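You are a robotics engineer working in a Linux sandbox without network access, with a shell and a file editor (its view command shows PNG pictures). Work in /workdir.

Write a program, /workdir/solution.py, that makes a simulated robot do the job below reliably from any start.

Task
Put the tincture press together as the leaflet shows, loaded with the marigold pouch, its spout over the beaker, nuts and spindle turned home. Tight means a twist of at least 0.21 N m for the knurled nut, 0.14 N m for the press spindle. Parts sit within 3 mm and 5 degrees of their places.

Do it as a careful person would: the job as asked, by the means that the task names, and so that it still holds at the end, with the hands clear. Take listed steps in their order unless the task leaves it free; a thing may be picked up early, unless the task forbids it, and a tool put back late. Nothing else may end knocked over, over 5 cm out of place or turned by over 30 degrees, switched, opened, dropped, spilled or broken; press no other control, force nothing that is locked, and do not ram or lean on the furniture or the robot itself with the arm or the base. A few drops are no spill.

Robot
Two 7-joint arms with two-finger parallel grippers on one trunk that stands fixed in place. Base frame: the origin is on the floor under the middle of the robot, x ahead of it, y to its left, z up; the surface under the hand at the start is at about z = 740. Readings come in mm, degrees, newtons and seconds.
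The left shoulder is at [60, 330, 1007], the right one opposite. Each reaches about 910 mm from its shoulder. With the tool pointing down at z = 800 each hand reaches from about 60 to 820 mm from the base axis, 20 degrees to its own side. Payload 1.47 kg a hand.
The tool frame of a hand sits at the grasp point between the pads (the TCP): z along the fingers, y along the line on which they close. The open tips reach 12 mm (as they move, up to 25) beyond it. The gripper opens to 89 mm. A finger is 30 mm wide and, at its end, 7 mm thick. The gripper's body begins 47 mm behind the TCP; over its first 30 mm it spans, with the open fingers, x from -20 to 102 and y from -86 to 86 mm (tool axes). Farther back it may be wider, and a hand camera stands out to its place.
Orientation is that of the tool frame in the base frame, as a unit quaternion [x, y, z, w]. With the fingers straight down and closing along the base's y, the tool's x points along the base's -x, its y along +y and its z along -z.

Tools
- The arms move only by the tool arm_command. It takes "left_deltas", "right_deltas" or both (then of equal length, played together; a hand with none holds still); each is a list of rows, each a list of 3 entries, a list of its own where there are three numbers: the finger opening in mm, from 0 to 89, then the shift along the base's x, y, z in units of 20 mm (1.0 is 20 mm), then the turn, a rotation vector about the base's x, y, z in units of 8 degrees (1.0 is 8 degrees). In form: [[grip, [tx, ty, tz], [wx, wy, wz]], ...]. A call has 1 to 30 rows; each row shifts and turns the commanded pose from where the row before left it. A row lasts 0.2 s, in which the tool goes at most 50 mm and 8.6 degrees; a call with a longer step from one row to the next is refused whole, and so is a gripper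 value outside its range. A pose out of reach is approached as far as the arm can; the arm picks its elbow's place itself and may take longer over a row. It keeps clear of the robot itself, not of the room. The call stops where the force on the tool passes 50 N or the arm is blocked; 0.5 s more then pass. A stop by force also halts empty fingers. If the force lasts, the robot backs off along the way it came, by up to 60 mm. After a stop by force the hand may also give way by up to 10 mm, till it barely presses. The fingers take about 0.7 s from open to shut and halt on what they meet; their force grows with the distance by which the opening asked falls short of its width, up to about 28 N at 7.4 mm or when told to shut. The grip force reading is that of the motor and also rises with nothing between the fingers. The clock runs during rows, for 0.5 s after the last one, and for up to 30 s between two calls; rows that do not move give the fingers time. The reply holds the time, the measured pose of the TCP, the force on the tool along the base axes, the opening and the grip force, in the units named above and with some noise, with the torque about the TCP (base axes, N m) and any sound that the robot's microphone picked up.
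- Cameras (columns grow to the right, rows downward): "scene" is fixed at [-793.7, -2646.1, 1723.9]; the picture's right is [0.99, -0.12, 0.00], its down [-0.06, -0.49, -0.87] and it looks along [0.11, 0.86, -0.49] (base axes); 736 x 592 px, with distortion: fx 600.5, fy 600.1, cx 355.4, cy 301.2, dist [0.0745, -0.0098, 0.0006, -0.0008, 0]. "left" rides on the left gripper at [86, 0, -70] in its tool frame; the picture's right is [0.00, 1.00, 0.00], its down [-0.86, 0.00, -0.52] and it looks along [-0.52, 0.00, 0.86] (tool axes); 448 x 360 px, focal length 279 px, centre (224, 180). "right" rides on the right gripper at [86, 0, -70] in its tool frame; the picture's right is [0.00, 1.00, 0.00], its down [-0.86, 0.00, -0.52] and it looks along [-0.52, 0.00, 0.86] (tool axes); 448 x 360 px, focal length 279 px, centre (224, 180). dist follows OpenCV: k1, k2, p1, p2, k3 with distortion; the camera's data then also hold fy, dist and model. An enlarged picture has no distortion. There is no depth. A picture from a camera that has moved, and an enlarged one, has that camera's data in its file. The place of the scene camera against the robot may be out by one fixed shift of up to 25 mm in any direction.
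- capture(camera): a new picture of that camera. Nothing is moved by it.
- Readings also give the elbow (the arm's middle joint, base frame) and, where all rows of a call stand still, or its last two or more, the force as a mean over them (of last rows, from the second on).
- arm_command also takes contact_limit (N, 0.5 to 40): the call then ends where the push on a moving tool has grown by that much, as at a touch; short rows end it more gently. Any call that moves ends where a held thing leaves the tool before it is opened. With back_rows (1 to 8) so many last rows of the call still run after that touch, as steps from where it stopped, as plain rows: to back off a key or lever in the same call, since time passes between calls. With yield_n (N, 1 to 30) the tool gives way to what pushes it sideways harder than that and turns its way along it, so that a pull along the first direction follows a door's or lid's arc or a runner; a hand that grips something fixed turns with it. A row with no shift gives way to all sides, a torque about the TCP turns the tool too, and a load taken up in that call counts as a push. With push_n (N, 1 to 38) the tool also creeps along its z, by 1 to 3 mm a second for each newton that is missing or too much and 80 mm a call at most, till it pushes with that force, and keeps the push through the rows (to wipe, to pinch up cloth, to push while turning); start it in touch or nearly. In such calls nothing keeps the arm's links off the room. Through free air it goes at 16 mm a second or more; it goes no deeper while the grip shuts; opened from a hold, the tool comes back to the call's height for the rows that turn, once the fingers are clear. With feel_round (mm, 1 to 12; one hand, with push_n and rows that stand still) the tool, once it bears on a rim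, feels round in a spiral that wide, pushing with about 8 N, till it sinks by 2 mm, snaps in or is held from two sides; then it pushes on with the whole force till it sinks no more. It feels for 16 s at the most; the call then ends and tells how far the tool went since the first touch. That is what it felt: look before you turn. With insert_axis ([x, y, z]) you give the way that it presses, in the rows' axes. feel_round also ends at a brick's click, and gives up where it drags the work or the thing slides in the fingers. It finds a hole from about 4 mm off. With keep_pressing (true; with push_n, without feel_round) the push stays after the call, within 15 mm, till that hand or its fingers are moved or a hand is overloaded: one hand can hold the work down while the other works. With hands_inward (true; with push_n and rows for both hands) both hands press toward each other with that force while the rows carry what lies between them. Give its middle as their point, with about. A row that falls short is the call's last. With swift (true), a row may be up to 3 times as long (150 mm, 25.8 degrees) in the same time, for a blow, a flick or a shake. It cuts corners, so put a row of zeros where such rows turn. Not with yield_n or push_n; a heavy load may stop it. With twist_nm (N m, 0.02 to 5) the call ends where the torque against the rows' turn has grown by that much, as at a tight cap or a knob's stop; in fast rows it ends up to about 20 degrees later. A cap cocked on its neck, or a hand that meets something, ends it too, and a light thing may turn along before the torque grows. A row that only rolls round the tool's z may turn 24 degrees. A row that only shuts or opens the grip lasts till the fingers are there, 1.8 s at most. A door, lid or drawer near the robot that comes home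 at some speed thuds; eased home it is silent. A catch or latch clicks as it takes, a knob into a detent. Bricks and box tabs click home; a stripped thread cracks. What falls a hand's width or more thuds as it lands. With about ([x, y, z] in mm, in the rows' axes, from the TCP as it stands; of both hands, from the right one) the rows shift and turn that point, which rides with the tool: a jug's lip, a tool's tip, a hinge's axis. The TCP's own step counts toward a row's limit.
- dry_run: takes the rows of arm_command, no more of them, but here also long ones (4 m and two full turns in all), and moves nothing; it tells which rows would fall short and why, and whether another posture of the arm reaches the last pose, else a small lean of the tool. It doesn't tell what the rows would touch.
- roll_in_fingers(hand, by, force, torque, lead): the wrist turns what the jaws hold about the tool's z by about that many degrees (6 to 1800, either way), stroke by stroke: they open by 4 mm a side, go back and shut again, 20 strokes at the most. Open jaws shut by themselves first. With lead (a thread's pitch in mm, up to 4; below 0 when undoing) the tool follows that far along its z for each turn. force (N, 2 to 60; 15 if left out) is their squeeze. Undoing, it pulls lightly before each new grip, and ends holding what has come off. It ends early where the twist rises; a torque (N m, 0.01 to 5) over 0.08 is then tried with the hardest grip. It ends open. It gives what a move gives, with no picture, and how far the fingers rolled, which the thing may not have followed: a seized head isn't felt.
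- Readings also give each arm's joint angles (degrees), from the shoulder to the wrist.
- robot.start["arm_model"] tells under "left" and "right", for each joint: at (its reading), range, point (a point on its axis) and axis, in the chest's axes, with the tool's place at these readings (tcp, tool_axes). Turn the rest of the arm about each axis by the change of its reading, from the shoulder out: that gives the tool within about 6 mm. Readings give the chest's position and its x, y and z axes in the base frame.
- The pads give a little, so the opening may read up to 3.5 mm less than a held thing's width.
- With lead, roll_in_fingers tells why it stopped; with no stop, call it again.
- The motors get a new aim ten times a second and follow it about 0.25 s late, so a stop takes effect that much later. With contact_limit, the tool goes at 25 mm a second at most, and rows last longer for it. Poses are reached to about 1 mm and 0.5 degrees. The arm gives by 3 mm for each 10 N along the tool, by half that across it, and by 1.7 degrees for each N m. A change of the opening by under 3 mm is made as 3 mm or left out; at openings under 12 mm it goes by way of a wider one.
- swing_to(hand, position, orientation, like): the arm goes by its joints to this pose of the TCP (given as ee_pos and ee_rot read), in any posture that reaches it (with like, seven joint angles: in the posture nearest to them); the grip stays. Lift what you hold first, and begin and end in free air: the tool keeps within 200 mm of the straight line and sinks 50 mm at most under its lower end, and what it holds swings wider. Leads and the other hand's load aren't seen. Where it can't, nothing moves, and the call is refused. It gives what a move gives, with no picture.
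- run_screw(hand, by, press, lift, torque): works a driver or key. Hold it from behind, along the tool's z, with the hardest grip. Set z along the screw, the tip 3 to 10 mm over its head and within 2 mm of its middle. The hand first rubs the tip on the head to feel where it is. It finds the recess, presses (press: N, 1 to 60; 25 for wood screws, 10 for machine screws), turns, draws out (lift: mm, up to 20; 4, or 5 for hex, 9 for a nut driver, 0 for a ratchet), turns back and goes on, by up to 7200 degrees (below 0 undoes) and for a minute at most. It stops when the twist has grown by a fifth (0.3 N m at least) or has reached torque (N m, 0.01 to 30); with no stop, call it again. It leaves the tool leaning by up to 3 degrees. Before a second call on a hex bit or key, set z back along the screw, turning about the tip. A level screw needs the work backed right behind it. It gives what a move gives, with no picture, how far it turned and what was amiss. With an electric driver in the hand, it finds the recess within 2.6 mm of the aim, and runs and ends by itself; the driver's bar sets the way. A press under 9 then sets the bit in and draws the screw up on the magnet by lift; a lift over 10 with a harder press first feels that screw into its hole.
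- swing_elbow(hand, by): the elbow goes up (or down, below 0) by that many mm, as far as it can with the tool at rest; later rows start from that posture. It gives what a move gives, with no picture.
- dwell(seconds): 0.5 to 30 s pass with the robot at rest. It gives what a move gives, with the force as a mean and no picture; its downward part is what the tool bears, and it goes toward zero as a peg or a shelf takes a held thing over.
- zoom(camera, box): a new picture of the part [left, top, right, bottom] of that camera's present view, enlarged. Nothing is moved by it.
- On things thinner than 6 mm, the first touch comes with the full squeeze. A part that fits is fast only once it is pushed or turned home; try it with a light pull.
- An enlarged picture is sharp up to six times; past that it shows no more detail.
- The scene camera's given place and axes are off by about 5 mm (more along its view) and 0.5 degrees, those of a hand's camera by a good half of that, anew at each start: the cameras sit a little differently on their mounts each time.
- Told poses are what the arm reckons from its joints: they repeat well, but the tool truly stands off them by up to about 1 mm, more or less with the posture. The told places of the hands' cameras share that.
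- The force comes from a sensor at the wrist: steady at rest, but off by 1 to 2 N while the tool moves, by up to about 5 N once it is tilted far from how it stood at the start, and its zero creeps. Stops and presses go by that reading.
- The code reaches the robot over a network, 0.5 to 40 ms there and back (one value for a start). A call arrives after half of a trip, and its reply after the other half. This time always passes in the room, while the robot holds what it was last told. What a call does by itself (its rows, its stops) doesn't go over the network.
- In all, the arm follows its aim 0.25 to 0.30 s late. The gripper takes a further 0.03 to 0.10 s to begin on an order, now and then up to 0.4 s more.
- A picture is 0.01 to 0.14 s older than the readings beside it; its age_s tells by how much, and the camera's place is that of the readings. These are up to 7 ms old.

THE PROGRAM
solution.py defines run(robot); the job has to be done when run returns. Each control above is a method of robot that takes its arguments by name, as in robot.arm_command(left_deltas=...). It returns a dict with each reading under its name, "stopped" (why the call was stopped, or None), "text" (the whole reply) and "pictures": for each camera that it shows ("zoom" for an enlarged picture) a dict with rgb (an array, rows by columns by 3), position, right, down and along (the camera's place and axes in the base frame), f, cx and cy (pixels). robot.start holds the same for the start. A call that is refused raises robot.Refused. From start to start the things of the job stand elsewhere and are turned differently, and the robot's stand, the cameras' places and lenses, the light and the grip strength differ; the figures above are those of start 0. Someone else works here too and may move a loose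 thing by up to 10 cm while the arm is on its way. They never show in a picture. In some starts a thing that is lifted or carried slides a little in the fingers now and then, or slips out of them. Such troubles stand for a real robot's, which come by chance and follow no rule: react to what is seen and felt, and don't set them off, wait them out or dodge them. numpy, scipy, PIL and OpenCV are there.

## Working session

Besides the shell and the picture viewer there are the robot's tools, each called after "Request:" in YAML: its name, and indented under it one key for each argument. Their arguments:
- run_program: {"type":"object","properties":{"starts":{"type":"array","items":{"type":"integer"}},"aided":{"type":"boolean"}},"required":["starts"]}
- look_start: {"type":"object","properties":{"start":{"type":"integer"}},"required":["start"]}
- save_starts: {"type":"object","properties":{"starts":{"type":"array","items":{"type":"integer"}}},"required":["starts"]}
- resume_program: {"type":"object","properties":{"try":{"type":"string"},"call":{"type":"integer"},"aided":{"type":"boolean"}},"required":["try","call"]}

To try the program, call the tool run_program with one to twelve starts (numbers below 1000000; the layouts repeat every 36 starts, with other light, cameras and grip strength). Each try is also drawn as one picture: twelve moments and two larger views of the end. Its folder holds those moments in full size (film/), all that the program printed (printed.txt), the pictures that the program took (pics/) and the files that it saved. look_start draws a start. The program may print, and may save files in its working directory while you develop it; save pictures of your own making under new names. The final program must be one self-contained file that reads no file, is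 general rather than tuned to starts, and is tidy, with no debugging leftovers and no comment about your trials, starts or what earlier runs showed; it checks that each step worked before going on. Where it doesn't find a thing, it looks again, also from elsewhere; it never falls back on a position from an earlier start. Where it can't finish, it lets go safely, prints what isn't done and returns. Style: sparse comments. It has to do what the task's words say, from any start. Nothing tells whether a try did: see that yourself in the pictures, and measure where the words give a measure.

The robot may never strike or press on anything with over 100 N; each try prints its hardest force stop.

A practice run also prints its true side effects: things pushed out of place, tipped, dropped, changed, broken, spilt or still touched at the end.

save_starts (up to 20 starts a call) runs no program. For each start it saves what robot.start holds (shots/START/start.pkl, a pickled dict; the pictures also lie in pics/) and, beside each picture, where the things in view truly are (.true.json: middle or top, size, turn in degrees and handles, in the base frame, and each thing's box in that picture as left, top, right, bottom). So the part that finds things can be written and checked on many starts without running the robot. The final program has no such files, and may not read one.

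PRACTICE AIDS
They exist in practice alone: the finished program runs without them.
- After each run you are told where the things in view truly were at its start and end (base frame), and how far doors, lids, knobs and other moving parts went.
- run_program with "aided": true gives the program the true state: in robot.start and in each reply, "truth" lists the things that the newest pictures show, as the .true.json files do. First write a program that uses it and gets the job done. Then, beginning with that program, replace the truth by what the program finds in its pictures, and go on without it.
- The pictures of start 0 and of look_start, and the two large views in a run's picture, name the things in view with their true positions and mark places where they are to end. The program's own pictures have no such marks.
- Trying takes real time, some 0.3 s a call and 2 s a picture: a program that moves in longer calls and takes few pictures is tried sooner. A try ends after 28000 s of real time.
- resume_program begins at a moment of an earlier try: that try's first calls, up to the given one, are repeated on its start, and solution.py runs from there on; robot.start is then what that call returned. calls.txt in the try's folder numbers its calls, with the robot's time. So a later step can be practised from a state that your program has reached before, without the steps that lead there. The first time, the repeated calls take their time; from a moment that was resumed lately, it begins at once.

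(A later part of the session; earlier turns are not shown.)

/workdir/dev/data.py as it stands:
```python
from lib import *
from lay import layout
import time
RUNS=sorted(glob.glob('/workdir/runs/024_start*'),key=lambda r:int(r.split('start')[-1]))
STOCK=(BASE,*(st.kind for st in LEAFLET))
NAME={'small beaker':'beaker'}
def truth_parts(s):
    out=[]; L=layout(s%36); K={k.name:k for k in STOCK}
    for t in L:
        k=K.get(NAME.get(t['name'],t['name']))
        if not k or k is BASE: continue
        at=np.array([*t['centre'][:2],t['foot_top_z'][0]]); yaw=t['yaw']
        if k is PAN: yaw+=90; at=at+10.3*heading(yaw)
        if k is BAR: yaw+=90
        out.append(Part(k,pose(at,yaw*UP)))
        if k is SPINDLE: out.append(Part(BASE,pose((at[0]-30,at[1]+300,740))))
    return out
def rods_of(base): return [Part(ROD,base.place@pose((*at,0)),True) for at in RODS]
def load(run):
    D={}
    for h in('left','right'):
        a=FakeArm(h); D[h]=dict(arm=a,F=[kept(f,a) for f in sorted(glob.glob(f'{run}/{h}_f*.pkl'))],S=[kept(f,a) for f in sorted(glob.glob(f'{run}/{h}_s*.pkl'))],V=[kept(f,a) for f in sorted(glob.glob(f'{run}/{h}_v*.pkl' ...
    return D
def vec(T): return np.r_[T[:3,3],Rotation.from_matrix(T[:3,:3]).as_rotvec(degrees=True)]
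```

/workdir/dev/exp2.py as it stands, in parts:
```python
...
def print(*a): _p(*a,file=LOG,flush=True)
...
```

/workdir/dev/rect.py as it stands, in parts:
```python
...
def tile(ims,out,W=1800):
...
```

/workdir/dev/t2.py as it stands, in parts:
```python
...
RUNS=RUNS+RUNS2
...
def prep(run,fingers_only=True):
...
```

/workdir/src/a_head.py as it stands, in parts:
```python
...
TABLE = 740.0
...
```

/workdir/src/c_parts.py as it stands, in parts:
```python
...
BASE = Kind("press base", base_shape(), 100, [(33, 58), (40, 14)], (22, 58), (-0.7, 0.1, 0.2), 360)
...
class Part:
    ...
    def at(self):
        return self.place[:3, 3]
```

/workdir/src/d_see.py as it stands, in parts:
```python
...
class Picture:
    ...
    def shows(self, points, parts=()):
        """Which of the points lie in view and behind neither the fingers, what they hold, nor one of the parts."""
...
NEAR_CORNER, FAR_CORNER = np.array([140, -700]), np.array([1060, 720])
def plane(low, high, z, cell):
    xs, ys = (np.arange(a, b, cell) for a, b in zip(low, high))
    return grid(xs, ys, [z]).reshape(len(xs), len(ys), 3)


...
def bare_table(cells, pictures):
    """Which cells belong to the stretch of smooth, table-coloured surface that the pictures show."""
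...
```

```bash
cd /workdir && for r in 018 019 020; do echo == $r; cut -c1-260 runs/${r}_start4/log.txt | head -60; done
```

```text
== 018
still 271.8 [507.7, -2.2, 975.1] [89.68, -0.24, -0.08] F [-0.1, -0.1, -0.6] T [0.01, -0.02, 0.0] g 28.1 28.1 []
down 273.7 [508.1, -2.1, 969.5] [89.68, -0.24, -0.08] F [1.1, -0.4, -0.8] T [0.0, -0.04, -0.01] g 28.1 27.9 ["stopped in row 7 (right hand): the force on the tool changed by as much as was asked; the commanded pose now lies on the row's line, as far along as t
still 274.9 [508.1, -2.1, 969.5] [89.68, -0.24, -0.08] F [1.4, -0.7, -1.1] T [0.01, 0.0, -0.01] g 28.1 27.6 []
truth nut [([508.0, -2.0, 946.0], -94.0, 0, [938.0, 954.0]), ([305.0, 92.0, 748.0], -68.0, 0, [740.0, 756.0])]
turn 275.9 [508.2, -2.1, 969.3] [44.52, -0.32, -0.13] F [0.8, -1.2, 4.1] T [-0.02, 0.0, 0.04] g 28.1 28.1 []
turn 277.0 [508.3, -2.3, 969.1] [-0.34, -0.34, 0.0] F [1.9, -1.4, 2.3] T [-0.03, -0.09, 0.03] g 28.1 28.3 []
turn 278.0 [508.2, -2.4, 969.0] [-45.18, -0.51, -0.04] F [2.2, -1.1, 1.4] T [-0.02, -0.02, 0.04] g 28.1 27.7 []
turn 279.0 [508.0, -2.6, 968.7] [-90.49, -0.16, 0.16] F [-0.1, -3.8, 4.1] T [-0.07, 0.06, 0.04] g 28.1 28.1 []
truth nut [([508.0, -2.0, 946.0], 85.0, 0, [938.0, 954.0]), ([305.0, 92.0, 748.0], -68.0, 0, [740.0, 756.0])]
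[48.5, 16.7, -14.1, 96.0, 4.0, 67.8, 124.0]
pull 280.5 [508.0, -2.5, 968.7] [-90.41, -0.24, 0.08] F [1.5, -2.2, 0.5] T [-0.01, 0.03, -0.01] g 28.1 28.4 []
still 281.4 [508.1, -2.5, 968.7] [-90.32, -0.24, 0.08] F [1.4, -2.6, 0.7] T [0.01, 0.06, -0.01] g 28.1 28.5 []
roll 308.1 [508.3, -2.6, 967.4] [-90.48, -0.49, -0.48] F [-0.1, 0.0, 0.1] T [0.0, -0.02, 0.01] g 42.2 0.1 ['fingers rolled: 360.0', 'strokes: 3']
truth nut [([508.0, -2.0, 945.0], 85.0, 0, [937.0, 953.0]), ([305.0, 92.0, 748.0], -68.0, 0, [740.0, 756.0])]
[42.2, 17.0, -6.9, 95.1, 2.1, 68.6, 125.3]
roll 335.1 [508.4, -2.2, 966.9] [-90.65, -0.25, -0.73] F [-0.3, 0.1, 0.0] T [-0.01, -0.04, 0.0] g 42.2 0.1 ['fingers rolled: 360.0', 'strokes: 3']
truth nut [([508.0, -2.0, 943.0], 85.0, 0, [935.0, 951.0]), ([305.0, 92.0, 748.0], -68.0, 0, [740.0, 756.0])]
[38.6, 17.1, -2.9, 95.1, 1.2, 68.6, 126.1]
roll 362.1 [508.1, -1.7, 965.7] [-90.81, -0.09, -0.73] F [-0.4, 0.2, -0.1] T [-0.03, -0.05, 0.0] g 42.2 0.1 ['fingers rolled: 360.0', 'strokes: 3']
truth nut [([508.0, -2.0, 942.0], 84.0, 0, [934.0, 950.0]), ([305.0, 92.0, 748.0], -68.0, 0, [740.0, 756.0])]
[36.8, 17.2, -0.8, 95.1, 0.7, 68.5, 126.5]
roll 422.0 [507.9, -2.9, 962.4] [-120.92, -0.17, -0.62] F [0.1, -0.1, -0.3] T [0.02, 0.02, 0.0] g 41.4 0.2 ['fingers rolled: 930.0', 'strokes: 6']
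truth nut [([508.0, -2.0, 939.0], -110.0, 0, [931.0, 947.0]), ([305.0, 92.0, 748.0], -68.0, 0, [740.0, 756.0])]
[37.9, 16.8, -2.2, 96.2, 1.3, 67.4, 156.2]
clock: 422.0
left_ee_pos: [351.0, 448.9, 1080.2]
left_ee_rot: [0.985, 0.172, 0.0, 0.002]
left_contact_force: [-0.3, 0.2, 0.1]
left_mean force: [-0.3, 0.03, 0.16]
left_wrist_torque: [-0.03, -0.04, -0.02]
left_finger_gap: 62.3
left_grasp_force: 0.1
left_joint angles: [-21.8, -31.9, -0.4, 127.5, -0.1, 84.3, -2.4]
left_elbow: [-42.0, 289.1, 1284.0]
right_ee_pos: [507.9, -2.9, 962.4]
right_ee_rot: [-0.493, 0.87, 0.004, -0.004]
right_contact_force: [0.1, -0.1, -0.3]
right_mean force: [-0.14, -0.35, -0.41]
right_wrist_torque: [0.02, 0.02, 0.0]
right_finger_gap: 41.4
right_grasp_force: 0.2
right_joint angles: [37.9, 16.8, -2.2, 96.2, 1.3, 67.4, 156.2]
right_elbow: [168.0, -249.0, 1272.0]
chest position: [0.3, 0.1, 1007.0]
chest axes: [[1.0, 0.0, 0.0], [0.0, 1.0, 0.0], [0.0, 0.0, 1.0]]
fingers rolled: 930.0
strokes: 6
roll 444.1 [507.5, -2.5, 962.0] [19.34, 0.66, 0.23] F [-0.2, 0.1, -0.4] T [-0.02, -0.02, 0.0] g 41.4 0.1 ['fingers rolled: 35.0', 'strokes: 2', 'stopped: the twist at the wrist rose to the torque asked for']
truth nut [([508.0, -2.0, 939.0], -111.0, 0, [931.0, 947.0]), ([305.0, 92.0, 748.0], -68.0, 0, [740.0, 756.0])]
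[24.2, 17.4, 13.7, 96.0, -4.0, 67.7, 19.5]
clock: 444.1
left_ee_pos: [351.0, 448.9, 1080.2]
left_ee_rot: [0.985, 0.172, 0.0, 0.002]
left_contact_force: [-0.6, -0.2, 0.3]
left_mean force: [-0.63, -0.13, 0.34]
left_wrist_torque: [0.02, -0.09, -0.02]
left_finger_gap: 62.3
left_grasp_force: 0.1
left_joint angles: [-21.8, -31.9, -0.4, 127.5, -0.1, 84.3, -2.4]
left_elbow: [-42.0, 289.1, 1284.0]
== 019
up 445.3 [507.3, -2.9, 1050.7] [19.23, 0.66, 0.23] F [-0.2, 0.0, -0.6] T [-0.02, -0.02, 0.0] g 41.4 0.0 []
truth nut [([305.0, 92.0, 748.0], -68.0, 0, [740.0, 756.0]), ([508.0, -2.0, 939.0], -111.0, 0, [931.0, 947.0])]
fine 450.4 [301.1, 86.2, 771.2] [59.9, -14.88, 0.05] F [-0.1, 0.1, -0.1] T [-0.02, -0.01, -0.01] g 52.8 0.0 []
fine 451.2 [302.5, 87.1, 771.2] [59.9, -14.88, 0.05] F [-0.4, -0.3, 0.1] T [0.03, -0.07, -0.01] g 52.8 0.1 []
close 452.3 [302.5, 87.1, 771.2] [59.9, -14.88, 0.05] F [-0.2, -0.2, 0.4] T [0.02, -0.02, 0.0] g 27.7 27.3 []
still 453.5 [302.5, 87.1, 771.2] [59.9, -14.88, 0.05] F [0.1, -0.1, 0.1] T [0.01, 0.02, 0.01] g 27.7 28.2 []
lifted 456.6 [301.6, 85.8, 1039.4] [60.0, -15.13, 0.02] F [0.1, -0.3, -0.7] T [0.04, 0.0, 0.0] g 27.7 27.9 []
truth nut [([304.0, 91.0, 1016.0], -68.0, 0, [1008.0, 1024.0]), ([508.0, -2.0, 939.0], -111.0, 0, [931.0, 947.0])]
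fine 460.5 [508.5, 135.7, 985.7] [89.99, -15.03, 0.08] F [0.0, -0.1, -0.5] T [0.0, 0.0, 0.0] g 27.7 27.9 []
fine 461.3 [508.0, 134.7, 985.3] [90.16, -15.03, 0.06] F [0.0, -0.3, -1.0] T [0.05, 0.01, 0.0] g 27.7 28.0 []
down 465.1 [508.4, 135.8, 969.8] [90.16, -15.03, 0.06] F [0.3, -0.1, -0.1] T [0.09, 0.01, 0.01] g 27.4 27.8 ["stopped in row 16 (right hand): the force on the tool changed by as much as was asked; the commanded pose now lies on the row's line, as far along as 
still 466.3 [508.4, 135.8, 969.8] [90.16, -15.03, 0.06] F [0.2, -0.4, -0.1] T [0.08, 0.0, 0.01] g 27.4 28.3 []
truth nut [([508.0, 142.0, 946.0], -42.0, 0, [938.0, 954.0]), ([508.0, -2.0, 939.0], -111.0, 0, [931.0, 947.0])]
turn 469.3 [502.1, 142.0, 969.6] [-0.1, -14.95, -0.1] F [3.3, 1.8, -2.1] T [0.0, -0.03, 0.05] g 27.4 28.0 []
truth nut [([508.0, 142.0, 946.0], -133.0, 0, [938.0, 954.0]), ([508.0, -2.0, 939.0], -111.0, 0, [931.0, 947.0])]
open 470.8 [502.0, 142.0, 969.6] [-0.22, -15.06, -0.09] F [0.0, -0.2, 0.1] T [0.01, -0.01, 0.0] g 37.6 0.1 []
close 474.7 [508.4, 135.4, 970.0] [89.97, -14.87, 0.25] F [2.1, -0.2, -0.2] T [0.04, -0.07, -0.02] g 27.4 28.8 []
turn 477.7 [501.6, 141.8, 969.9] [-0.02, -15.06, 0.12] F [3.1, 0.7, 0.1] T [-0.02, -0.01, 0.04] g 27.4 27.7 []
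open 478.7 [500.7, 142.0, 969.8] [-0.02, -15.06, 0.12] F [0.1, -0.1, -0.2] T [0.01, -0.01, 0.01] g 37.6 0.0 []
close 482.6 [508.2, 135.8, 969.0] [90.24, -14.7, 0.05] F [1.8, -0.1, -0.2] T [0.03, -0.01, 0.0] g 27.4 28.2 []
turn 485.6 [502.4, 141.9, 968.8] [0.0, -14.82, 0.0] F [0.9, -2.6, 0.1] T [0.02, -0.01, 0.0] g 27.4 28.1 []
open 486.6 [501.5, 142.5, 969.0] [0.0, -14.82, 0.0] F [-0.1, 0.0, 0.0] T [-0.01, -0.02, 0.0] g 38.4 0.1 []
close 491.7 [508.3, 135.2, 969.1] [90.17, -14.79, -0.02] F [-0.3, -0.1, 2.0] T [0.02, 0.01, 0.0] g 27.4 28.0 []
turn 494.7 [501.4, 141.6, 968.8] [0.12, -15.06, -0.02] F [0.4, 1.1, 2.5] T [-0.03, -0.01, 0.01] g 27.4 28.1 []
truth nut [([508.0, 142.0, 945.0], -45.0, 0, [937.0, 953.0]), ([508.0, -2.0, 939.0], -111.0, 0, [931.0, 947.0])]
open 495.7 [501.0, 140.7, 967.6] [0.0, -15.06, 0.0] F [-0.1, 0.2, -0.3] T [-0.03, -0.03, -0.01] g 38.4 0.1 []
close 499.7 [508.2, 136.4, 969.0] [90.2, -14.71, -0.27] F [0.2, -0.3, 0.0] T [0.0, 0.01, 0.01] g 27.0 27.8 []
turn 502.6 [503.0, 141.9, 968.9] [-0.2, -15.06, -0.2] F [1.3, -2.1, -0.2] T [0.04, 0.01, 0.0] g 27.0 28.3 []
open 503.6 [502.5, 143.0, 969.1] [0.27, -14.95, -0.27] F [-0.2, 0.1, -0.6] T [-0.03, -0.05, 0.0] g 38.4 0.1 []
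close 507.7 [508.5, 135.8, 967.8] [89.95, -14.87, 0.42] F [0.5, 0.0, -0.1] T [0.01, -0.04, 0.0] g 27.0 28.0 []
turn 510.7 [502.2, 141.6, 967.6] [-0.4, -14.93, 0.4] F [-1.3, 1.9, -0.2] T [-0.06, -0.03, 0.01] g 27.0 27.7 []
open 511.6 [502.3, 141.5, 967.6] [-0.4, -14.93, 0.4] F [-0.5, -0.1, -0.4] T [0.0, -0.1, 0.0] g 38.4 0.1 []
close 515.6 [508.2, 135.6, 968.3] [90.18, -15.19, -0.11] F [1.6, 0.3, 0.0] T [0.03, 0.0, 0.01] g 27.4 27.9 []
turn 518.6 [502.0, 141.7, 968.1] [0.0, -15.4, 0.0] F [2.4, 0.8, 0.0] T [-0.03, -0.01, 0.04] g 27.4 27.8 []
truth nut [([508.0, 142.0, 944.0], 45.0, 0, [936.0, 952.0]), ([508.0, -2.0, 939.0], -111.0, 0, [931.0, 947.0])]
open 519.6 [501.1, 142.1, 968.0] [-0.02, -14.93, 0.12] F [0.1, 0.2, -0.4] T [-0.04, -0.01, 0.0] g 38.4 0.1 []
close 523.5 [508.1, 136.2, 967.9] [90.19, -14.95, -0.19] F [-0.5, -0.7, 0.4] T [0.02, 0.03, 0.03] g 27.4 27.8 []
turn 526.6 [502.7, 141.7, 967.9] [0.27, -15.06, -0.27] F [1.0, -1.3, 0.0] T [0.03, -0.08, 0.04] g 27.4 27.7 []
open 527.6 [502.3, 142.4, 967.6] [0.15, -15.06, -0.25] F [0.1, 0.3, 0.3] T [-0.06, 0.02, -0.01] g 38.4 0.0 []
close 531.5 [508.2, 135.4, 968.3] [90.12, -14.95, 0.31] F [0.2, -0.1, -0.1] T [0.0, 0.0, 0.02] g 27.4 27.7 []
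turn 534.5 [501.9, 141.6, 967.8] [-0.13, -14.95, 0.13] F [-0.9, 1.6, 0.0] T [-0.02, -0.03, 0.01] g 27.4 27.9 []
open 535.5 [502.0, 141.6, 967.9] [-0.13, -14.95, 0.13] F [-0.1, 0.1, 0.1] T [-0.03, -0.03, -0.01] g 37.6 0.0 []
close 539.8 [508.3, 136.0, 967.1] [90.01, -15.19, -0.08] F [1.2, 0.1, -0.1] T [0.02, -0.06, -0.02] g 27.4 28.5 []
turn 542.7 [502.4, 141.7, 967.0] [0.0, -15.4, 0.0] F [2.0, 0.9, -0.1] T [-0.03, -0.05, 0.03] g 27.4 28.0 []
truth nut [([508.0, 142.0, 943.0], 135.0, 0, [935.0, 951.0]), ([508.0, -2.0, 939.0], -111.0, 0, [931.0, 947.0])]
open 543.7 [501.5, 142.2, 966.8] [0.0, -15.4, 0.0] F [0.0, 0.2, -0.2] T [-0.04, -0.02, 0.0] g 38.4 0.1 []
close 547.9 [508.3, 135.1, 967.2] [90.13, -14.78, -0.34] F [1.6, 0.4, 0.0] T [0.04, -0.09, -0.01] g 27.4 27.9 []
turn 550.9 [501.5, 141.7, 967.0] [-0.2, -14.93, -0.2] F [3.3, 1.3, 0.0] T [-0.02, 0.0, 0.04] g 27.4 28.1 []
open 551.8 [501.1, 140.9, 966.9] [0.25, -14.93, -0.15] F [-0.2, -0.1, 0.0] T [-0.01, -0.04, 0.0] g 38.4 0.0 []
close 555.9 [508.2, 136.4, 966.8] [89.93, -14.7, -0.07] F [0.4, 0.2, 0.3] T [0.0, -0.01, 0.01] g 27.4 27.6 []
turn 558.8 [502.8, 141.9, 966.4] [-0.22, -14.7, -0.09] F [0.8, -2.3, 0.4] T [0.07, 0.0, -0.02] g 27.4 27.9 []
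open 559.8 [501.8, 142.7, 966.6] [-0.22, -14.7, -0.09] F [-0.1, 0.0, -0.4] T [-0.01, -0.03, 0.01] g 38.4 0.0 []
close 564.0 [508.2, 135.2, 967.0] [90.14, -14.95, 0.14] F [1.1, 0.5, 0.2] T [-0.04, -0.02, 0.0] g 27.4 28.1 []
turn 567.0 [501.7, 141.9, 966.6] [0.24, -14.93, -0.03] F [0.1, -1.0, -0.1] T [-0.03, -0.06, -0.02] g 27.4 28.1 []
truth nut [([508.0, 142.0, 942.0], -135.0, 0, [934.0, 950.0]), ([508.0, -2.0, 939.0], -111.0, 0, [931.0, 947.0])]
open 568.0 [501.5, 142.1, 966.6] [0.24, -14.93, -0.03] F [-0.2, 0.0, -0.2] T [-0.01, -0.05, 0.0] g 37.6 0.1 []
close 572.0 [508.1, 135.6, 965.9] [89.82, -15.03, 0.11] F [2.4, -0.2, -0.1] T [0.03, -0.04, 0.02] g 27.4 27.4 []
turn 575.0 [502.0, 141.7, 965.4] [0.0, -15.06, 0.0] F [1.0, -2.1, 0.6] T [0.02, -0.02, -0.01] g 27.4 27.7 []
open 575.9 [500.7, 142.2, 965.5] [0.0, -15.06, 0.0] F [-0.2, -0.2, -0.1] T [0.03, -0.04, 0.01] g 38.4 0.1 []
close 579.9 [508.2, 135.0, 965.8] [89.82, -15.03, 0.11] F [-0.5, -0.5, -0.2] T [0.02, -0.02, 0.01] g 27.0 28.1 []
== 020
turn 690.8 [503.9, 73.7, 988.0] [-40.26, -14.87, 0.19] F [-0.4, -0.4, -0.4] T [0.01, -0.05, 0.04] g 28.1 27.4 [] RT478.3
truth spindle [([508.0, 70.0, 938.0], -130.0, 0, [880.0, 996.0])] RT478.7
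open 691.8 [503.7, 73.7, 986.9] [-40.26, -14.87, 0.19] F [-0.4, 0.0, 0.0] T [0.0, -0.06, 0.03] g 38.0 0.0 [] RT480.2
close 696.8 [507.4, 64.0, 989.2] [80.12, -15.02, -0.17] F [2.3, 0.2, 0.4] T [-0.04, -0.13, -0.02] g 28.1 28.4 [] RT484.6
turn 700.5 [504.1, 73.5, 988.2] [-40.13, -15.16, 0.03] F [1.9, -0.9, 1.8] T [-0.25, 0.03, 0.05] g 28.1 28.0 [] RT496.9
open 701.5 [503.2, 75.0, 987.1] [-39.96, -14.73, -0.15] F [-0.2, 0.3, 0.0] T [-0.03, -0.03, 0.01] g 38.0 0.1 [] RT498.5
close 706.2 [507.2, 63.1, 987.6] [79.88, -15.12, -0.21] F [2.7, 0.1, -0.1] T [0.02, -0.08, -0.01] g 28.1 28.0 [] RT502.8
turn 710.4 [503.1, 74.1, 986.8] [-39.87, -15.26, 0.04] F [3.3, 3.7, 1.0] T [-0.08, -0.04, 0.07] g 28.1 28.1 [] RT515.7
open 711.8 [503.1, 74.1, 986.7] [-40.01, -15.31, -0.05] F [-0.6, 0.1, -0.2] T [-0.02, -0.09, 0.02] g 38.0 0.0 [] RT518.3
close 716.7 [507.1, 61.7, 985.8] [79.82, -15.0, 0.19] F [2.9, 0.6, 0.2] T [-0.05, -0.05, -0.01] g 28.1 27.8 [] RT522.1
turn 720.9 [502.1, 74.8, 984.9] [-39.93, -15.11, 0.48] F [3.9, 6.5, -0.1] T [-0.09, 0.1, 0.09] g 28.1 28.0 [] RT535.2
truth spindle [([508.0, 70.0, 935.0], -130.0, 0, [876.0, 993.0])] RT536.0
open 722.3 [502.2, 74.9, 984.9] [-40.08, -15.12, 0.5] F [-0.3, 0.3, 0.1] T [-0.03, -0.04, 0.01] g 38.0 0.1 [] RT538.6
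close 727.1 [507.0, 62.2, 986.1] [80.0, -14.89, -0.49] F [2.4, 0.3, 0.1] T [-0.04, -0.09, -0.02] g 28.1 27.3 [] RT542.7
turn 731.2 [502.5, 74.8, 985.0] [-39.71, -14.94, -0.1] F [1.6, 6.1, 1.5] T [-0.03, 0.02, 0.08] g 28.1 27.9 [] RT555.3
open 733.0 [502.6, 74.7, 984.9] [-39.84, -14.98, -0.19] F [-0.3, 0.2, 0.0] T [-0.02, -0.04, 0.01] g 38.0 0.0 [] RT559.0
close 737.6 [507.3, 61.8, 984.2] [80.09, -14.92, 0.07] F [-0.3, -0.2, 0.1] T [0.05, -0.01, 0.02] g 28.1 28.1 [] RT562.4
turn 741.8 [502.6, 74.8, 983.3] [-40.1, -14.64, 0.09] F [-2.4, 4.1, 0.0] T [0.16, -0.06, 0.06] g 28.1 27.9 [] RT574.8
open 743.1 [502.7, 74.9, 983.4] [-40.36, -14.65, 0.12] F [-0.4, 0.2, -0.4] T [-0.02, -0.07, 0.01] g 38.0 0.0 [] RT577.3
close 747.9 [507.4, 61.4, 982.5] [80.23, -15.07, 0.23] F [-2.5, -0.1, 0.4] T [-0.01, 0.1, 0.05] g 28.1 28.2 [] RT581.0
turn 751.7 [502.0, 75.1, 981.6] [-39.25, -14.76, 0.02] F [-2.0, 5.8, -0.1] T [-0.1, 0.0, 0.06] g 28.1 28.0 [] RT592.8
truth spindle [([508.0, 70.0, 932.0], -130.0, 0, [873.0, 990.0])] RT593.2
open 753.1 [502.1, 75.1, 981.6] [-39.49, -14.8, -0.06] F [-0.5, 0.3, -0.1] T [-0.03, -0.08, 0.01] g 38.0 0.1 [] RT595.9
close 757.6 [507.0, 60.3, 982.6] [79.86, -15.35, -0.11] F [-2.9, -0.2, 0.7] T [-0.02, 0.09, 0.03] g 28.1 28.0 [] RT599.7
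turn 761.9 [501.5, 75.9, 981.7] [-39.86, -15.05, -0.04] F [-3.0, 6.5, 0.0] T [0.18, 0.07, 0.06] g 28.1 28.0 [] RT612.9
open 763.3 [501.5, 76.0, 981.8] [-39.86, -15.05, -0.04] F [-0.3, 0.1, 0.1] T [-0.02, -0.04, 0.01] g 38.0 0.1 [] RT615.7
close 768.0 [507.3, 59.5, 980.7] [80.08, -14.99, 0.16] F [-6.6, -1.2, 1.7] T [-0.03, 0.04, 0.07] g 28.1 27.7 [] RT624.1
turn 772.6 [501.1, 75.9, 979.8] [-39.46, -14.53, -0.04] F [-6.9, 7.8, 0.4] T [0.14, -0.02, 0.05] g 28.1 27.8 [] RT638.3
open 774.0 [501.3, 75.7, 979.8] [-39.46, -14.53, -0.04] F [-0.4, 0.1, 0.2] T [-0.02, -0.05, 0.0] g 38.0 0.1 [] RT640.9
close 778.8 [507.1, 59.1, 980.9] [79.51, -15.46, 0.61] F [-10.5, -1.0, 2.5] T [0.01, 0.13, 0.08] g 27.7 28.0 [] RT651.0
turn 782.9 [502.0, 75.6, 979.9] [-40.11, -14.86, 0.17] F [-7.3, 8.8, 0.5] T [0.07, 0.05, 0.04] g 27.4 28.2 [] RT664.4
truth spindle [([509.0, 70.0, 929.0], -86.0, 0, [871.0, 987.0])] RT664.8
open 784.4 [502.1, 75.5, 980.0] [-40.11, -14.86, 0.17] F [0.0, 0.5, 0.3] T [-0.06, 0.02, -0.01] g 38.4 0.2 [] RT667.7
close 789.1 [507.0, 58.6, 979.3] [79.79, -15.63, 0.42] F [-10.4, 0.1, 2.1] T [0.05, 0.17, 0.08] g 27.4 27.9 [] RT678.6
turn 793.7 [500.8, 76.6, 978.5] [-39.6, -14.94, -0.12] F [-9.0, 10.3, 0.0] T [0.16, 0.1, 0.06] g 27.4 28.1 [] RT694.7
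open 795.1 [501.1, 76.2, 978.5] [-39.5, -14.91, -0.02] F [-0.6, 0.1, 0.0] T [-0.01, -0.08, 0.01] g 38.4 0.1 [] RT697.6
close 799.8 [507.9, 58.6, 979.2] [79.28, -15.89, 0.43] F [-11.5, 0.0, 2.6] T [0.01, 0.15, 0.08] g 27.4 28.3 [] RT709.2
turn 804.4 [501.3, 76.7, 978.2] [-40.22, -15.09, -0.1] F [-10.8, 11.4, 0.2] T [0.15, 0.15, 0.04] g 27.4 27.8 [] RT725.3
open 805.8 [501.8, 76.5, 978.1] [-39.97, -14.94, -0.07] F [-0.1, 0.0, 0.0] T [0.0, 0.0, 0.01] g 38.4 0.1 [] RT728.5
close 810.3 [508.5, 56.0, 979.4] [79.48, -16.15, 0.18] F [-11.4, 0.4, 2.5] T [0.08, 0.15, 0.12] g 27.4 28.3 [] RT739.4
turn 815.5 [501.5, 77.7, 978.8] [-39.67, -14.75, 0.44] F [-6.3, 17.6, -0.3] T [0.34, 0.12, 0.18] g 27.4 27.5 [] RT756.9
truth spindle [([512.0, 70.0, 928.0], 125.0, 0, [870.0, 987.0])] RT757.4
open 817.4 [501.5, 78.7, 978.3] [-39.15, -14.6, 0.44] F [-0.6, 0.0, -0.2] T [0.0, -0.09, 0.02] g 38.4 0.0 [] RT761.4
close 822.1 [510.7, 51.8, 978.5] [78.63, -16.52, -0.15] F [-11.1, 0.7, 3.6] T [0.08, 0.26, 0.19] g 27.4 27.9 [] RT772.8
turn 825.6 [501.6, 70.2, 977.4] [7.62, -16.03, 0.2] F [3.0, 8.3, -3.5] T [-0.13, 0.01, 0.14] g 27.0 27.7 ['stopped in row 12 (right hand): the torque grew by the amount asked; the commanded pose is now the measured one'] RT785.1
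held 826.8 [501.6, 70.2, 977.4] [7.62, -16.03, 0.2] F [1.6, 6.9, -2.7] T [0.05, -0.04, 0.12] g 27.0 28.0 [] RT788.5
truth spindle [([520.0, 73.0, 928.0], 172.0, 0, [870.0, 987.0])] RT788.9
open 828.3 [501.7, 70.2, 977.4] [7.73, -15.92, 0.19] F [-0.3, 0.1, -0.1] T [-0.02, -0.04, -0.01] g 38.4 0.1 [] RT791.9
close 831.8 [516.2, 56.3, 979.6] [78.44, -15.42, -0.57] F [15.0, -0.2, -0.1] T [0.07, -0.17, -0.28] g 27.4 28.0 [] RT798.9
curve 832.8 [515.5, 56.5, 979.5] [75.64, -15.31, -0.53] F [13.8, -1.3, 0.0] T [0.11, -0.21, -0.22] g 27.4 28.1 [] RT802.1
curve 833.8 [514.5, 56.6, 979.7] [72.53, -15.22, -0.62] F [12.5, -1.0, -0.2] T [0.04, -0.21, -0.24] g 27.4 28.2 [] RT805.3
curve 834.7 [513.7, 57.2, 979.7] [69.77, -15.3, -0.58] F [12.3, -1.0, -0.3] T [0.02, -0.23, -0.19] g 27.4 28.0 [] RT808.3
curve 835.7 [512.8, 57.4, 979.6] [66.95, -15.46, -0.58] F [11.6, -0.9, 0.3] T [0.01, -0.13, -0.17] g 27.4 28.1 [] RT811.4
curve 836.7 [512.1, 57.8, 979.4] [64.04, -15.32, -0.64] F [10.2, -1.5, -0.2] T [0.03, -0.26, -0.16] g 27.4 28.0 [] RT814.4
curve 837.6 [511.4, 58.2, 979.5] [60.98, -15.37, -0.65] F [10.5, -2.0, -0.2] T [-0.05, -0.11, -0.14] g 27.4 28.0 [] RT817.7
curve 838.6 [510.6, 58.7, 979.6] [58.17, -15.37, -0.52] F [8.8, -1.2, -0.2] T [-0.07, -0.28, -0.15] g 27.4 27.6 [] RT820.7
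curve 839.6 [509.9, 59.0, 979.4] [55.02, -15.52, -0.57] F [9.7, -1.4, 0.1] T [-0.07, -0.11, -0.12] g 27.4 27.9 [] RT823.8
curve 840.5 [509.2, 59.5, 979.4] [52.25, -15.42, -0.4] F [9.6, -0.3, -0.2] T [-0.02, -0.17, -0.11] g 27.4 28.3 [] RT826.9
curve 841.5 [508.4, 60.2, 979.4] [48.94, -15.35, -0.42] F [7.9, 0.0, 0.0] T [-0.12, -0.2, -0.11] g 27.0 28.0 [] RT830.1
curve 842.5 [508.1, 60.6, 979.4] [46.14, -15.21, -0.36] F [6.0, -1.8, 0.3] T [0.02, -0.24, -0.09] g 27.0 27.8 [] RT833.2
```

```bash
cd /workdir/dev && cat t1.py data2.py collect.py; cat ../runs/025_start37/printed.txt | head; tail -5 ../runs/025_start37/calls.txt; grep -h -i "dry\|would" -r ../runs/*/printed.txt ../runs/*/log.txt | head -8 | cut -c1-400
```

```text
def run(robot):
    robot = Spy(robot)
    arms = [Arm(robot, h) for h in ('left', 'right')]
    def show(arm, tag):
        r, w, e = arm.posture(arm.tool[None])
        log(arm.hand, tag, arm.tool[:3, 3].round(), tool_angles(arm.tool).round(), robot.last[arm.hand + '_joint angles'], (np.array(robot.last[arm.hand + '_elbow']) - e[0]).round(), r.round())
    def glide(arm, T):
        a, b = tool_angles(arm.aim), tool_angles(T)
        arm.play([tool_pose(arm.aim[:3, 3] + s * (T[:3, 3] - arm.aim[:3, 3]), *(a + s * (b - a))) for s in np.linspace(0, 1, 12)[1:]])
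    for arm in arms:
        arm.play([raised(arm.aim, max(0, 1100 - arm.aim[2, 3]))])
        T = tool_pose((410, 390 * arm.side, 1130), 0, 31)
        arm.read(robot.swing_to(hand=arm.hand, position=T[:3, 3].tolist(), orientation=Rotation.from_matrix(T[:3, :3]).as_quat().tolist(), like=[-9.7, -50, 0, 139, 0, 60, 10])); arm.aim = arm.tool
        show(arm, 'swing')
    for arm in arms:
        s = arm.side
        for rep in range(2):
            for k, (x, y, z, yaw, tilt) in enumerate([(690, 390, 1130, 0, 31), (690, 130, 1130, 0, 31), (410, 130, 1130, 0, 31), (665, 32, 1120, -86, 31), (638, -14, 1120, 34, 31),
                                           (500, 300, 1000, 100, 0), (650, 20, 1000, -60, 15), (330, 250, 1000, -130, 0), (600, 50, 1000, 50, 0), (760, 330, 1000, 20, 20), (410, 390, 1130, 0, 31)]):
                glide(arm, tool_pose((x, y * s, z), yaw * s, tilt)); show(arm, k)
                if rep:
                    try:
                        r = robot.swing_elbow(hand=arm.hand, by=200); arm.read(r); show(arm, '  up')
                    except Exception as e: log(e)
from data import *
RUNS2=sorted(glob.glob('/workdir/runs/025_start*'),key=lambda r:int(r.split('start')[-1]))
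def load2(run):
    s=int(run.split('start')[-1]); D=load(run); truth=truth_parts(s); out=[]
    for h in D:
        a=D[h]['arm']; calibrate(a,D[h]['F'])
        base=[t for t in truth if t.kind is BASE][0]; press=[base,*rods_of(base)]
        search(press,D[h]['V'],[],flat_changes(6,1),1.0)
        calibrate(a,D[h]['F'],press,D[h]['V'])
        pts=plane((480,-300),(700,300),TABLE,8).reshape(-1,3)
        vals=[chroma(sample(p.rgb,p.project(pts[p.shows(pts)]))) for p in D[h]['S'] if p.shows(pts).any()]
        a.table_tint=np.median(np.vstack(vals),0)
        groups={}
        for f in sorted(glob.glob(f'{run}/{h}_c*.pkl')): groups.setdefault(f.split('_c')[-1].split('_')[0],[]).append(kept(f,a))
        for g in groups.values():
            c=np.array(g[0].extra['centre']); t=min([t for t in truth if t.kind.name==NAME.get(g[0].extra['name'],g[0].extra['name'])] or [None],key=lambda t:length(t.at[:2]-c[:2]) if t else 0)
            if t and length(t.at[:2]-c[:2])<15: out.append((t,g,truth))
    return s,D,out
if __name__=='__main__':
    s,D,G=load2(RUNS2[int(sys.argv[1])]); ims=[]
    for t,g,truth in G:
        ag=refine([t],g,truth,(2,2,0,0,0,2*bool(t.kind.period)),(2,1.2,.7,.5))
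        print(t.kind.name,ag,t.at)
        for p in g[:3:2]: ims.append(overlay(p,p.edges_of([t],truth)[0],up=1))
    tile(ims[:12],'/tmp/a.png'); tile(ims[12:],'/tmp/b.png')
def run(robot):
    robot = Spy(robot)
    arms = [Arm(robot, h) for h in ('left', 'right')]
    for arm in arms:
        arm.play([raised(arm.aim, max(0, 1100 - arm.aim[2, 3]))])
        arm.swing(tool_pose((410, 390 * arm.side, 1130), 0, 31))
    axis = None
    for arm in arms:
        for g in (15, 45, 89):
            arm.grip(g)
            for k, box in enumerate([[0, 206, 192, 360], [256, 206, 448, 360]] if g == 89 else [[114, 183, 334, 360]]):
                keep(arm.zoom(box), f'{arm.hand}_f{g}{k}')
        for k, (x, y) in enumerate(((410, 390), (690, 390), (690, 130), (410, 130))):
            arm.play([tool_pose((x, y * arm.side, 1130), 0, 31)] * 2); keep(arm.overview(), f'{arm.hand}_s{k}')
            log(arm.hand, arm.tool[:3, 3], robot.last[arm.hand + '_joint angles'], robot.last[arm.hand + '_elbow'], arm.posture(arm.tool[None]))
            for t in robot.truth or []:
                if t['name'] == 'press spindle': axis = np.array([t['centre'][0] - 30, t['centre'][1] + 300, 740.])
                if t['name'] == 'press base' and axis is None: axis = np.array([t['centre'][0] + 32, t['centre'][1], 740.])
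        out = bearing(axis - arm.shoulder)
        for k, rel in enumerate((-60, 60, 0)):
            for back in range(0, 200, 10):
                T = tool_pose(axis * (1, 1, 0) + 1120 * UP - 38 * heading(out + rel) - (20 + back) * heading(out), out + rel, 31)
                if arm.posture(T[None])[0][0] > 5: break
            a, b = tool_angles(arm.aim), tool_angles(T)
            arm.play([tool_pose(arm.aim[:3, 3] + s * (T[:3, 3] - arm.aim[:3, 3]), *(a + s * (b - a))) for s in np.r_[np.linspace(0, 1, 16)[1:], 1]])
            log(arm.hand, back, arm.tool[:3, 3], robot.last[arm.hand + '_joint angles'], robot.last[arm.hand + '_elbow'], arm.posture(arm.tool[None]))
            keep(arm.close_up(axis + grid((-120, 56), (-104, 104), [14])), f'{arm.hand}_v{k}0')
            for j, (x, y) in enumerate(RODS):
                keep(arm.close_up(axis + grid((-12, 12), (y - 12, y + 12), (170, 212))), f'{arm.hand}_v{k}{j + 1}')
        arm.play([tool_pose((330, 420 * arm.side, 1130), 0, 20)])
    for rows in ([[89, [0, 0, -1], [0, 0, 0]]], [[89, [5, 0, -1], [0, 0, 0]], [89, [25, 0, -1], [0, 0, 0]]]):
        r = robot.dry_run(left_deltas=rows); log({k: v for k, v in r.items() if k not in ('truth', 'pictures')})
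    log('done')
171 162.5 s arm_command
172 162.6 s zoom
173 164.9 s arm_command
174 164.9 s zoom
175 167.4 s swing_to
{'stopped': None, 'text': 'left hand would fall short: row 1 (row 1: the arm is stretched; short by 311.0 mm and 0.0 degrees; no clear posture reaches the last pose from here)', 'left hand would fall short': 'row 1 (row 1: the arm is stretched; short by 311.0 mm and 0.0 degrees; no clear posture reaches the last pose from here)', 'truth': [{'name': 'small beaker', 'centre': [364.0, -181.0, 759.0],
760 740 left hand would fall short: row 1 (row 1: the arm is stretched; short by 21.0 mm and 1.0 degrees; no clear posture reaches the last pose from here; it does with the tool turned by [-6.0, -14.0, 0.0] degrees about the base axes)
760 800 left hand would fall short: row 1 (row 1: the arm is stretched; short by 101.0 mm and 4.0 degrees; no clear posture reaches the last pose from here)
1000 700 left hand would fall short: row 1 (row 1: the arm is stretched; short by 23.0 mm and 1.0 degrees; no clear posture reaches the last pose from here; it does with the tool turned by [-6.0, -14.0, 0.0] degrees about the base axes)
1000 720 left hand would fall short: row 1 (row 1: the arm is stretched; short by 48.0 mm and 3.0 degrees; no clear posture reaches the last pose from here; it does with the tool turned by [-28.0, -10.0, 0.0] degrees about the base axes)
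1000 740 left hand would fall short: row 1 (row 1: the arm is stretched; short by 71.0 mm and 3.0 degrees; no clear posture reaches the last pose from here; it does with the tool turned by [-13.0, -27.0, 0.0] degrees about the base axes)
1000 800 left hand would fall short: row 1 (row 1: the arm is stretched; short by 137.0 mm and 6.0 degrees; no clear posture reaches the last pose from here)
1100 640 left hand would fall short: row 1 (row 1: the arm is stretched; short by 10.0 mm and 1.0 degrees; no clear posture reaches the last pose from here; it does with the tool turned by [-6.0, -14.0, 0.0] degrees about the base axes)
```

```bash
cd /workdir/dev && cat > t6.py <<'EOF'
from t2 import *
import types
ims=[]
for run in RUNS[int(sys.argv[1]):int(sys.argv[2])]:
    s,D=prep(run); pics=D['left']['S']+D['right']['S']; t0=time.process_time()
    parts=truth_parts(s); base=[p for p in parts if p.kind is BASE][0]; parts+=rods_of(base)
    cells=plane(NEAR_CORNER,FAR_CORNER,TABLE,5); flat=cells.reshape(-1,3)
    bare=bare_table(cells,pics)
    seen=np.any([p.shows(flat,parts) for p in pics],0).reshape(bare.shape)
    foreign=ndimage.binary_opening(seen&~bare,np.ones((5,5)))
    im=np.zeros((*bare.shape,3),np.uint8); im[bare]=(0,120,0); im[seen&~bare]=(120,120,0); im[foreign]=(200,0,0)
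    im=cv2.resize(im,None,fx=2,fy=2,interpolation=0)
    for p in parts:
        u=(p.at[:2]-NEAR_CORNER)/2.5; cv2.circle(im,(int(u[1]),int(u[0])),int(p.kind.radius/2.5),(255,255,255),1)
    ims.append(im[::-1,::-1].copy()); print(s,time.process_time()-t0)
tile(ims,'/tmp/a.png')
EOF
grep -n "def tile" -A12 rect.py; OMP_NUM_THREADS=1 python t6.py 0 9
```

```text
20:def tile(ims,out,W=1800):
21-    rows=[[]];w=0
22-    for im in ims:
23-        if w+im.shape[1]>W: rows.append([]); w=0
24-        rows[-1].append(im); w+=im.shape[1]+4
25-    H=sum(max(i.shape[0] for i in r)+4 for r in rows)
26-    C=np.zeros((H,W,3),np.uint8); y=0
27-    for r in rows:
28-        x=0
29-        for im in r: C[y:y+im.shape[0],x:x+im.shape[1]]=im; x+=im.shape[1]+4
30-        y+=max(i.shape[0] for i in r)+4
31-    cv2.imwrite(out,C[...,::-1])
8 1.2512522529999999
11 1.2250468320000003
12 1.2675007780000005
17 1.259412654000001
20 1.3092926360000003
23 1.2422396649999996
24 1.1870997840000008
26 1.2150916120000002
31 1.1658731770000017
```

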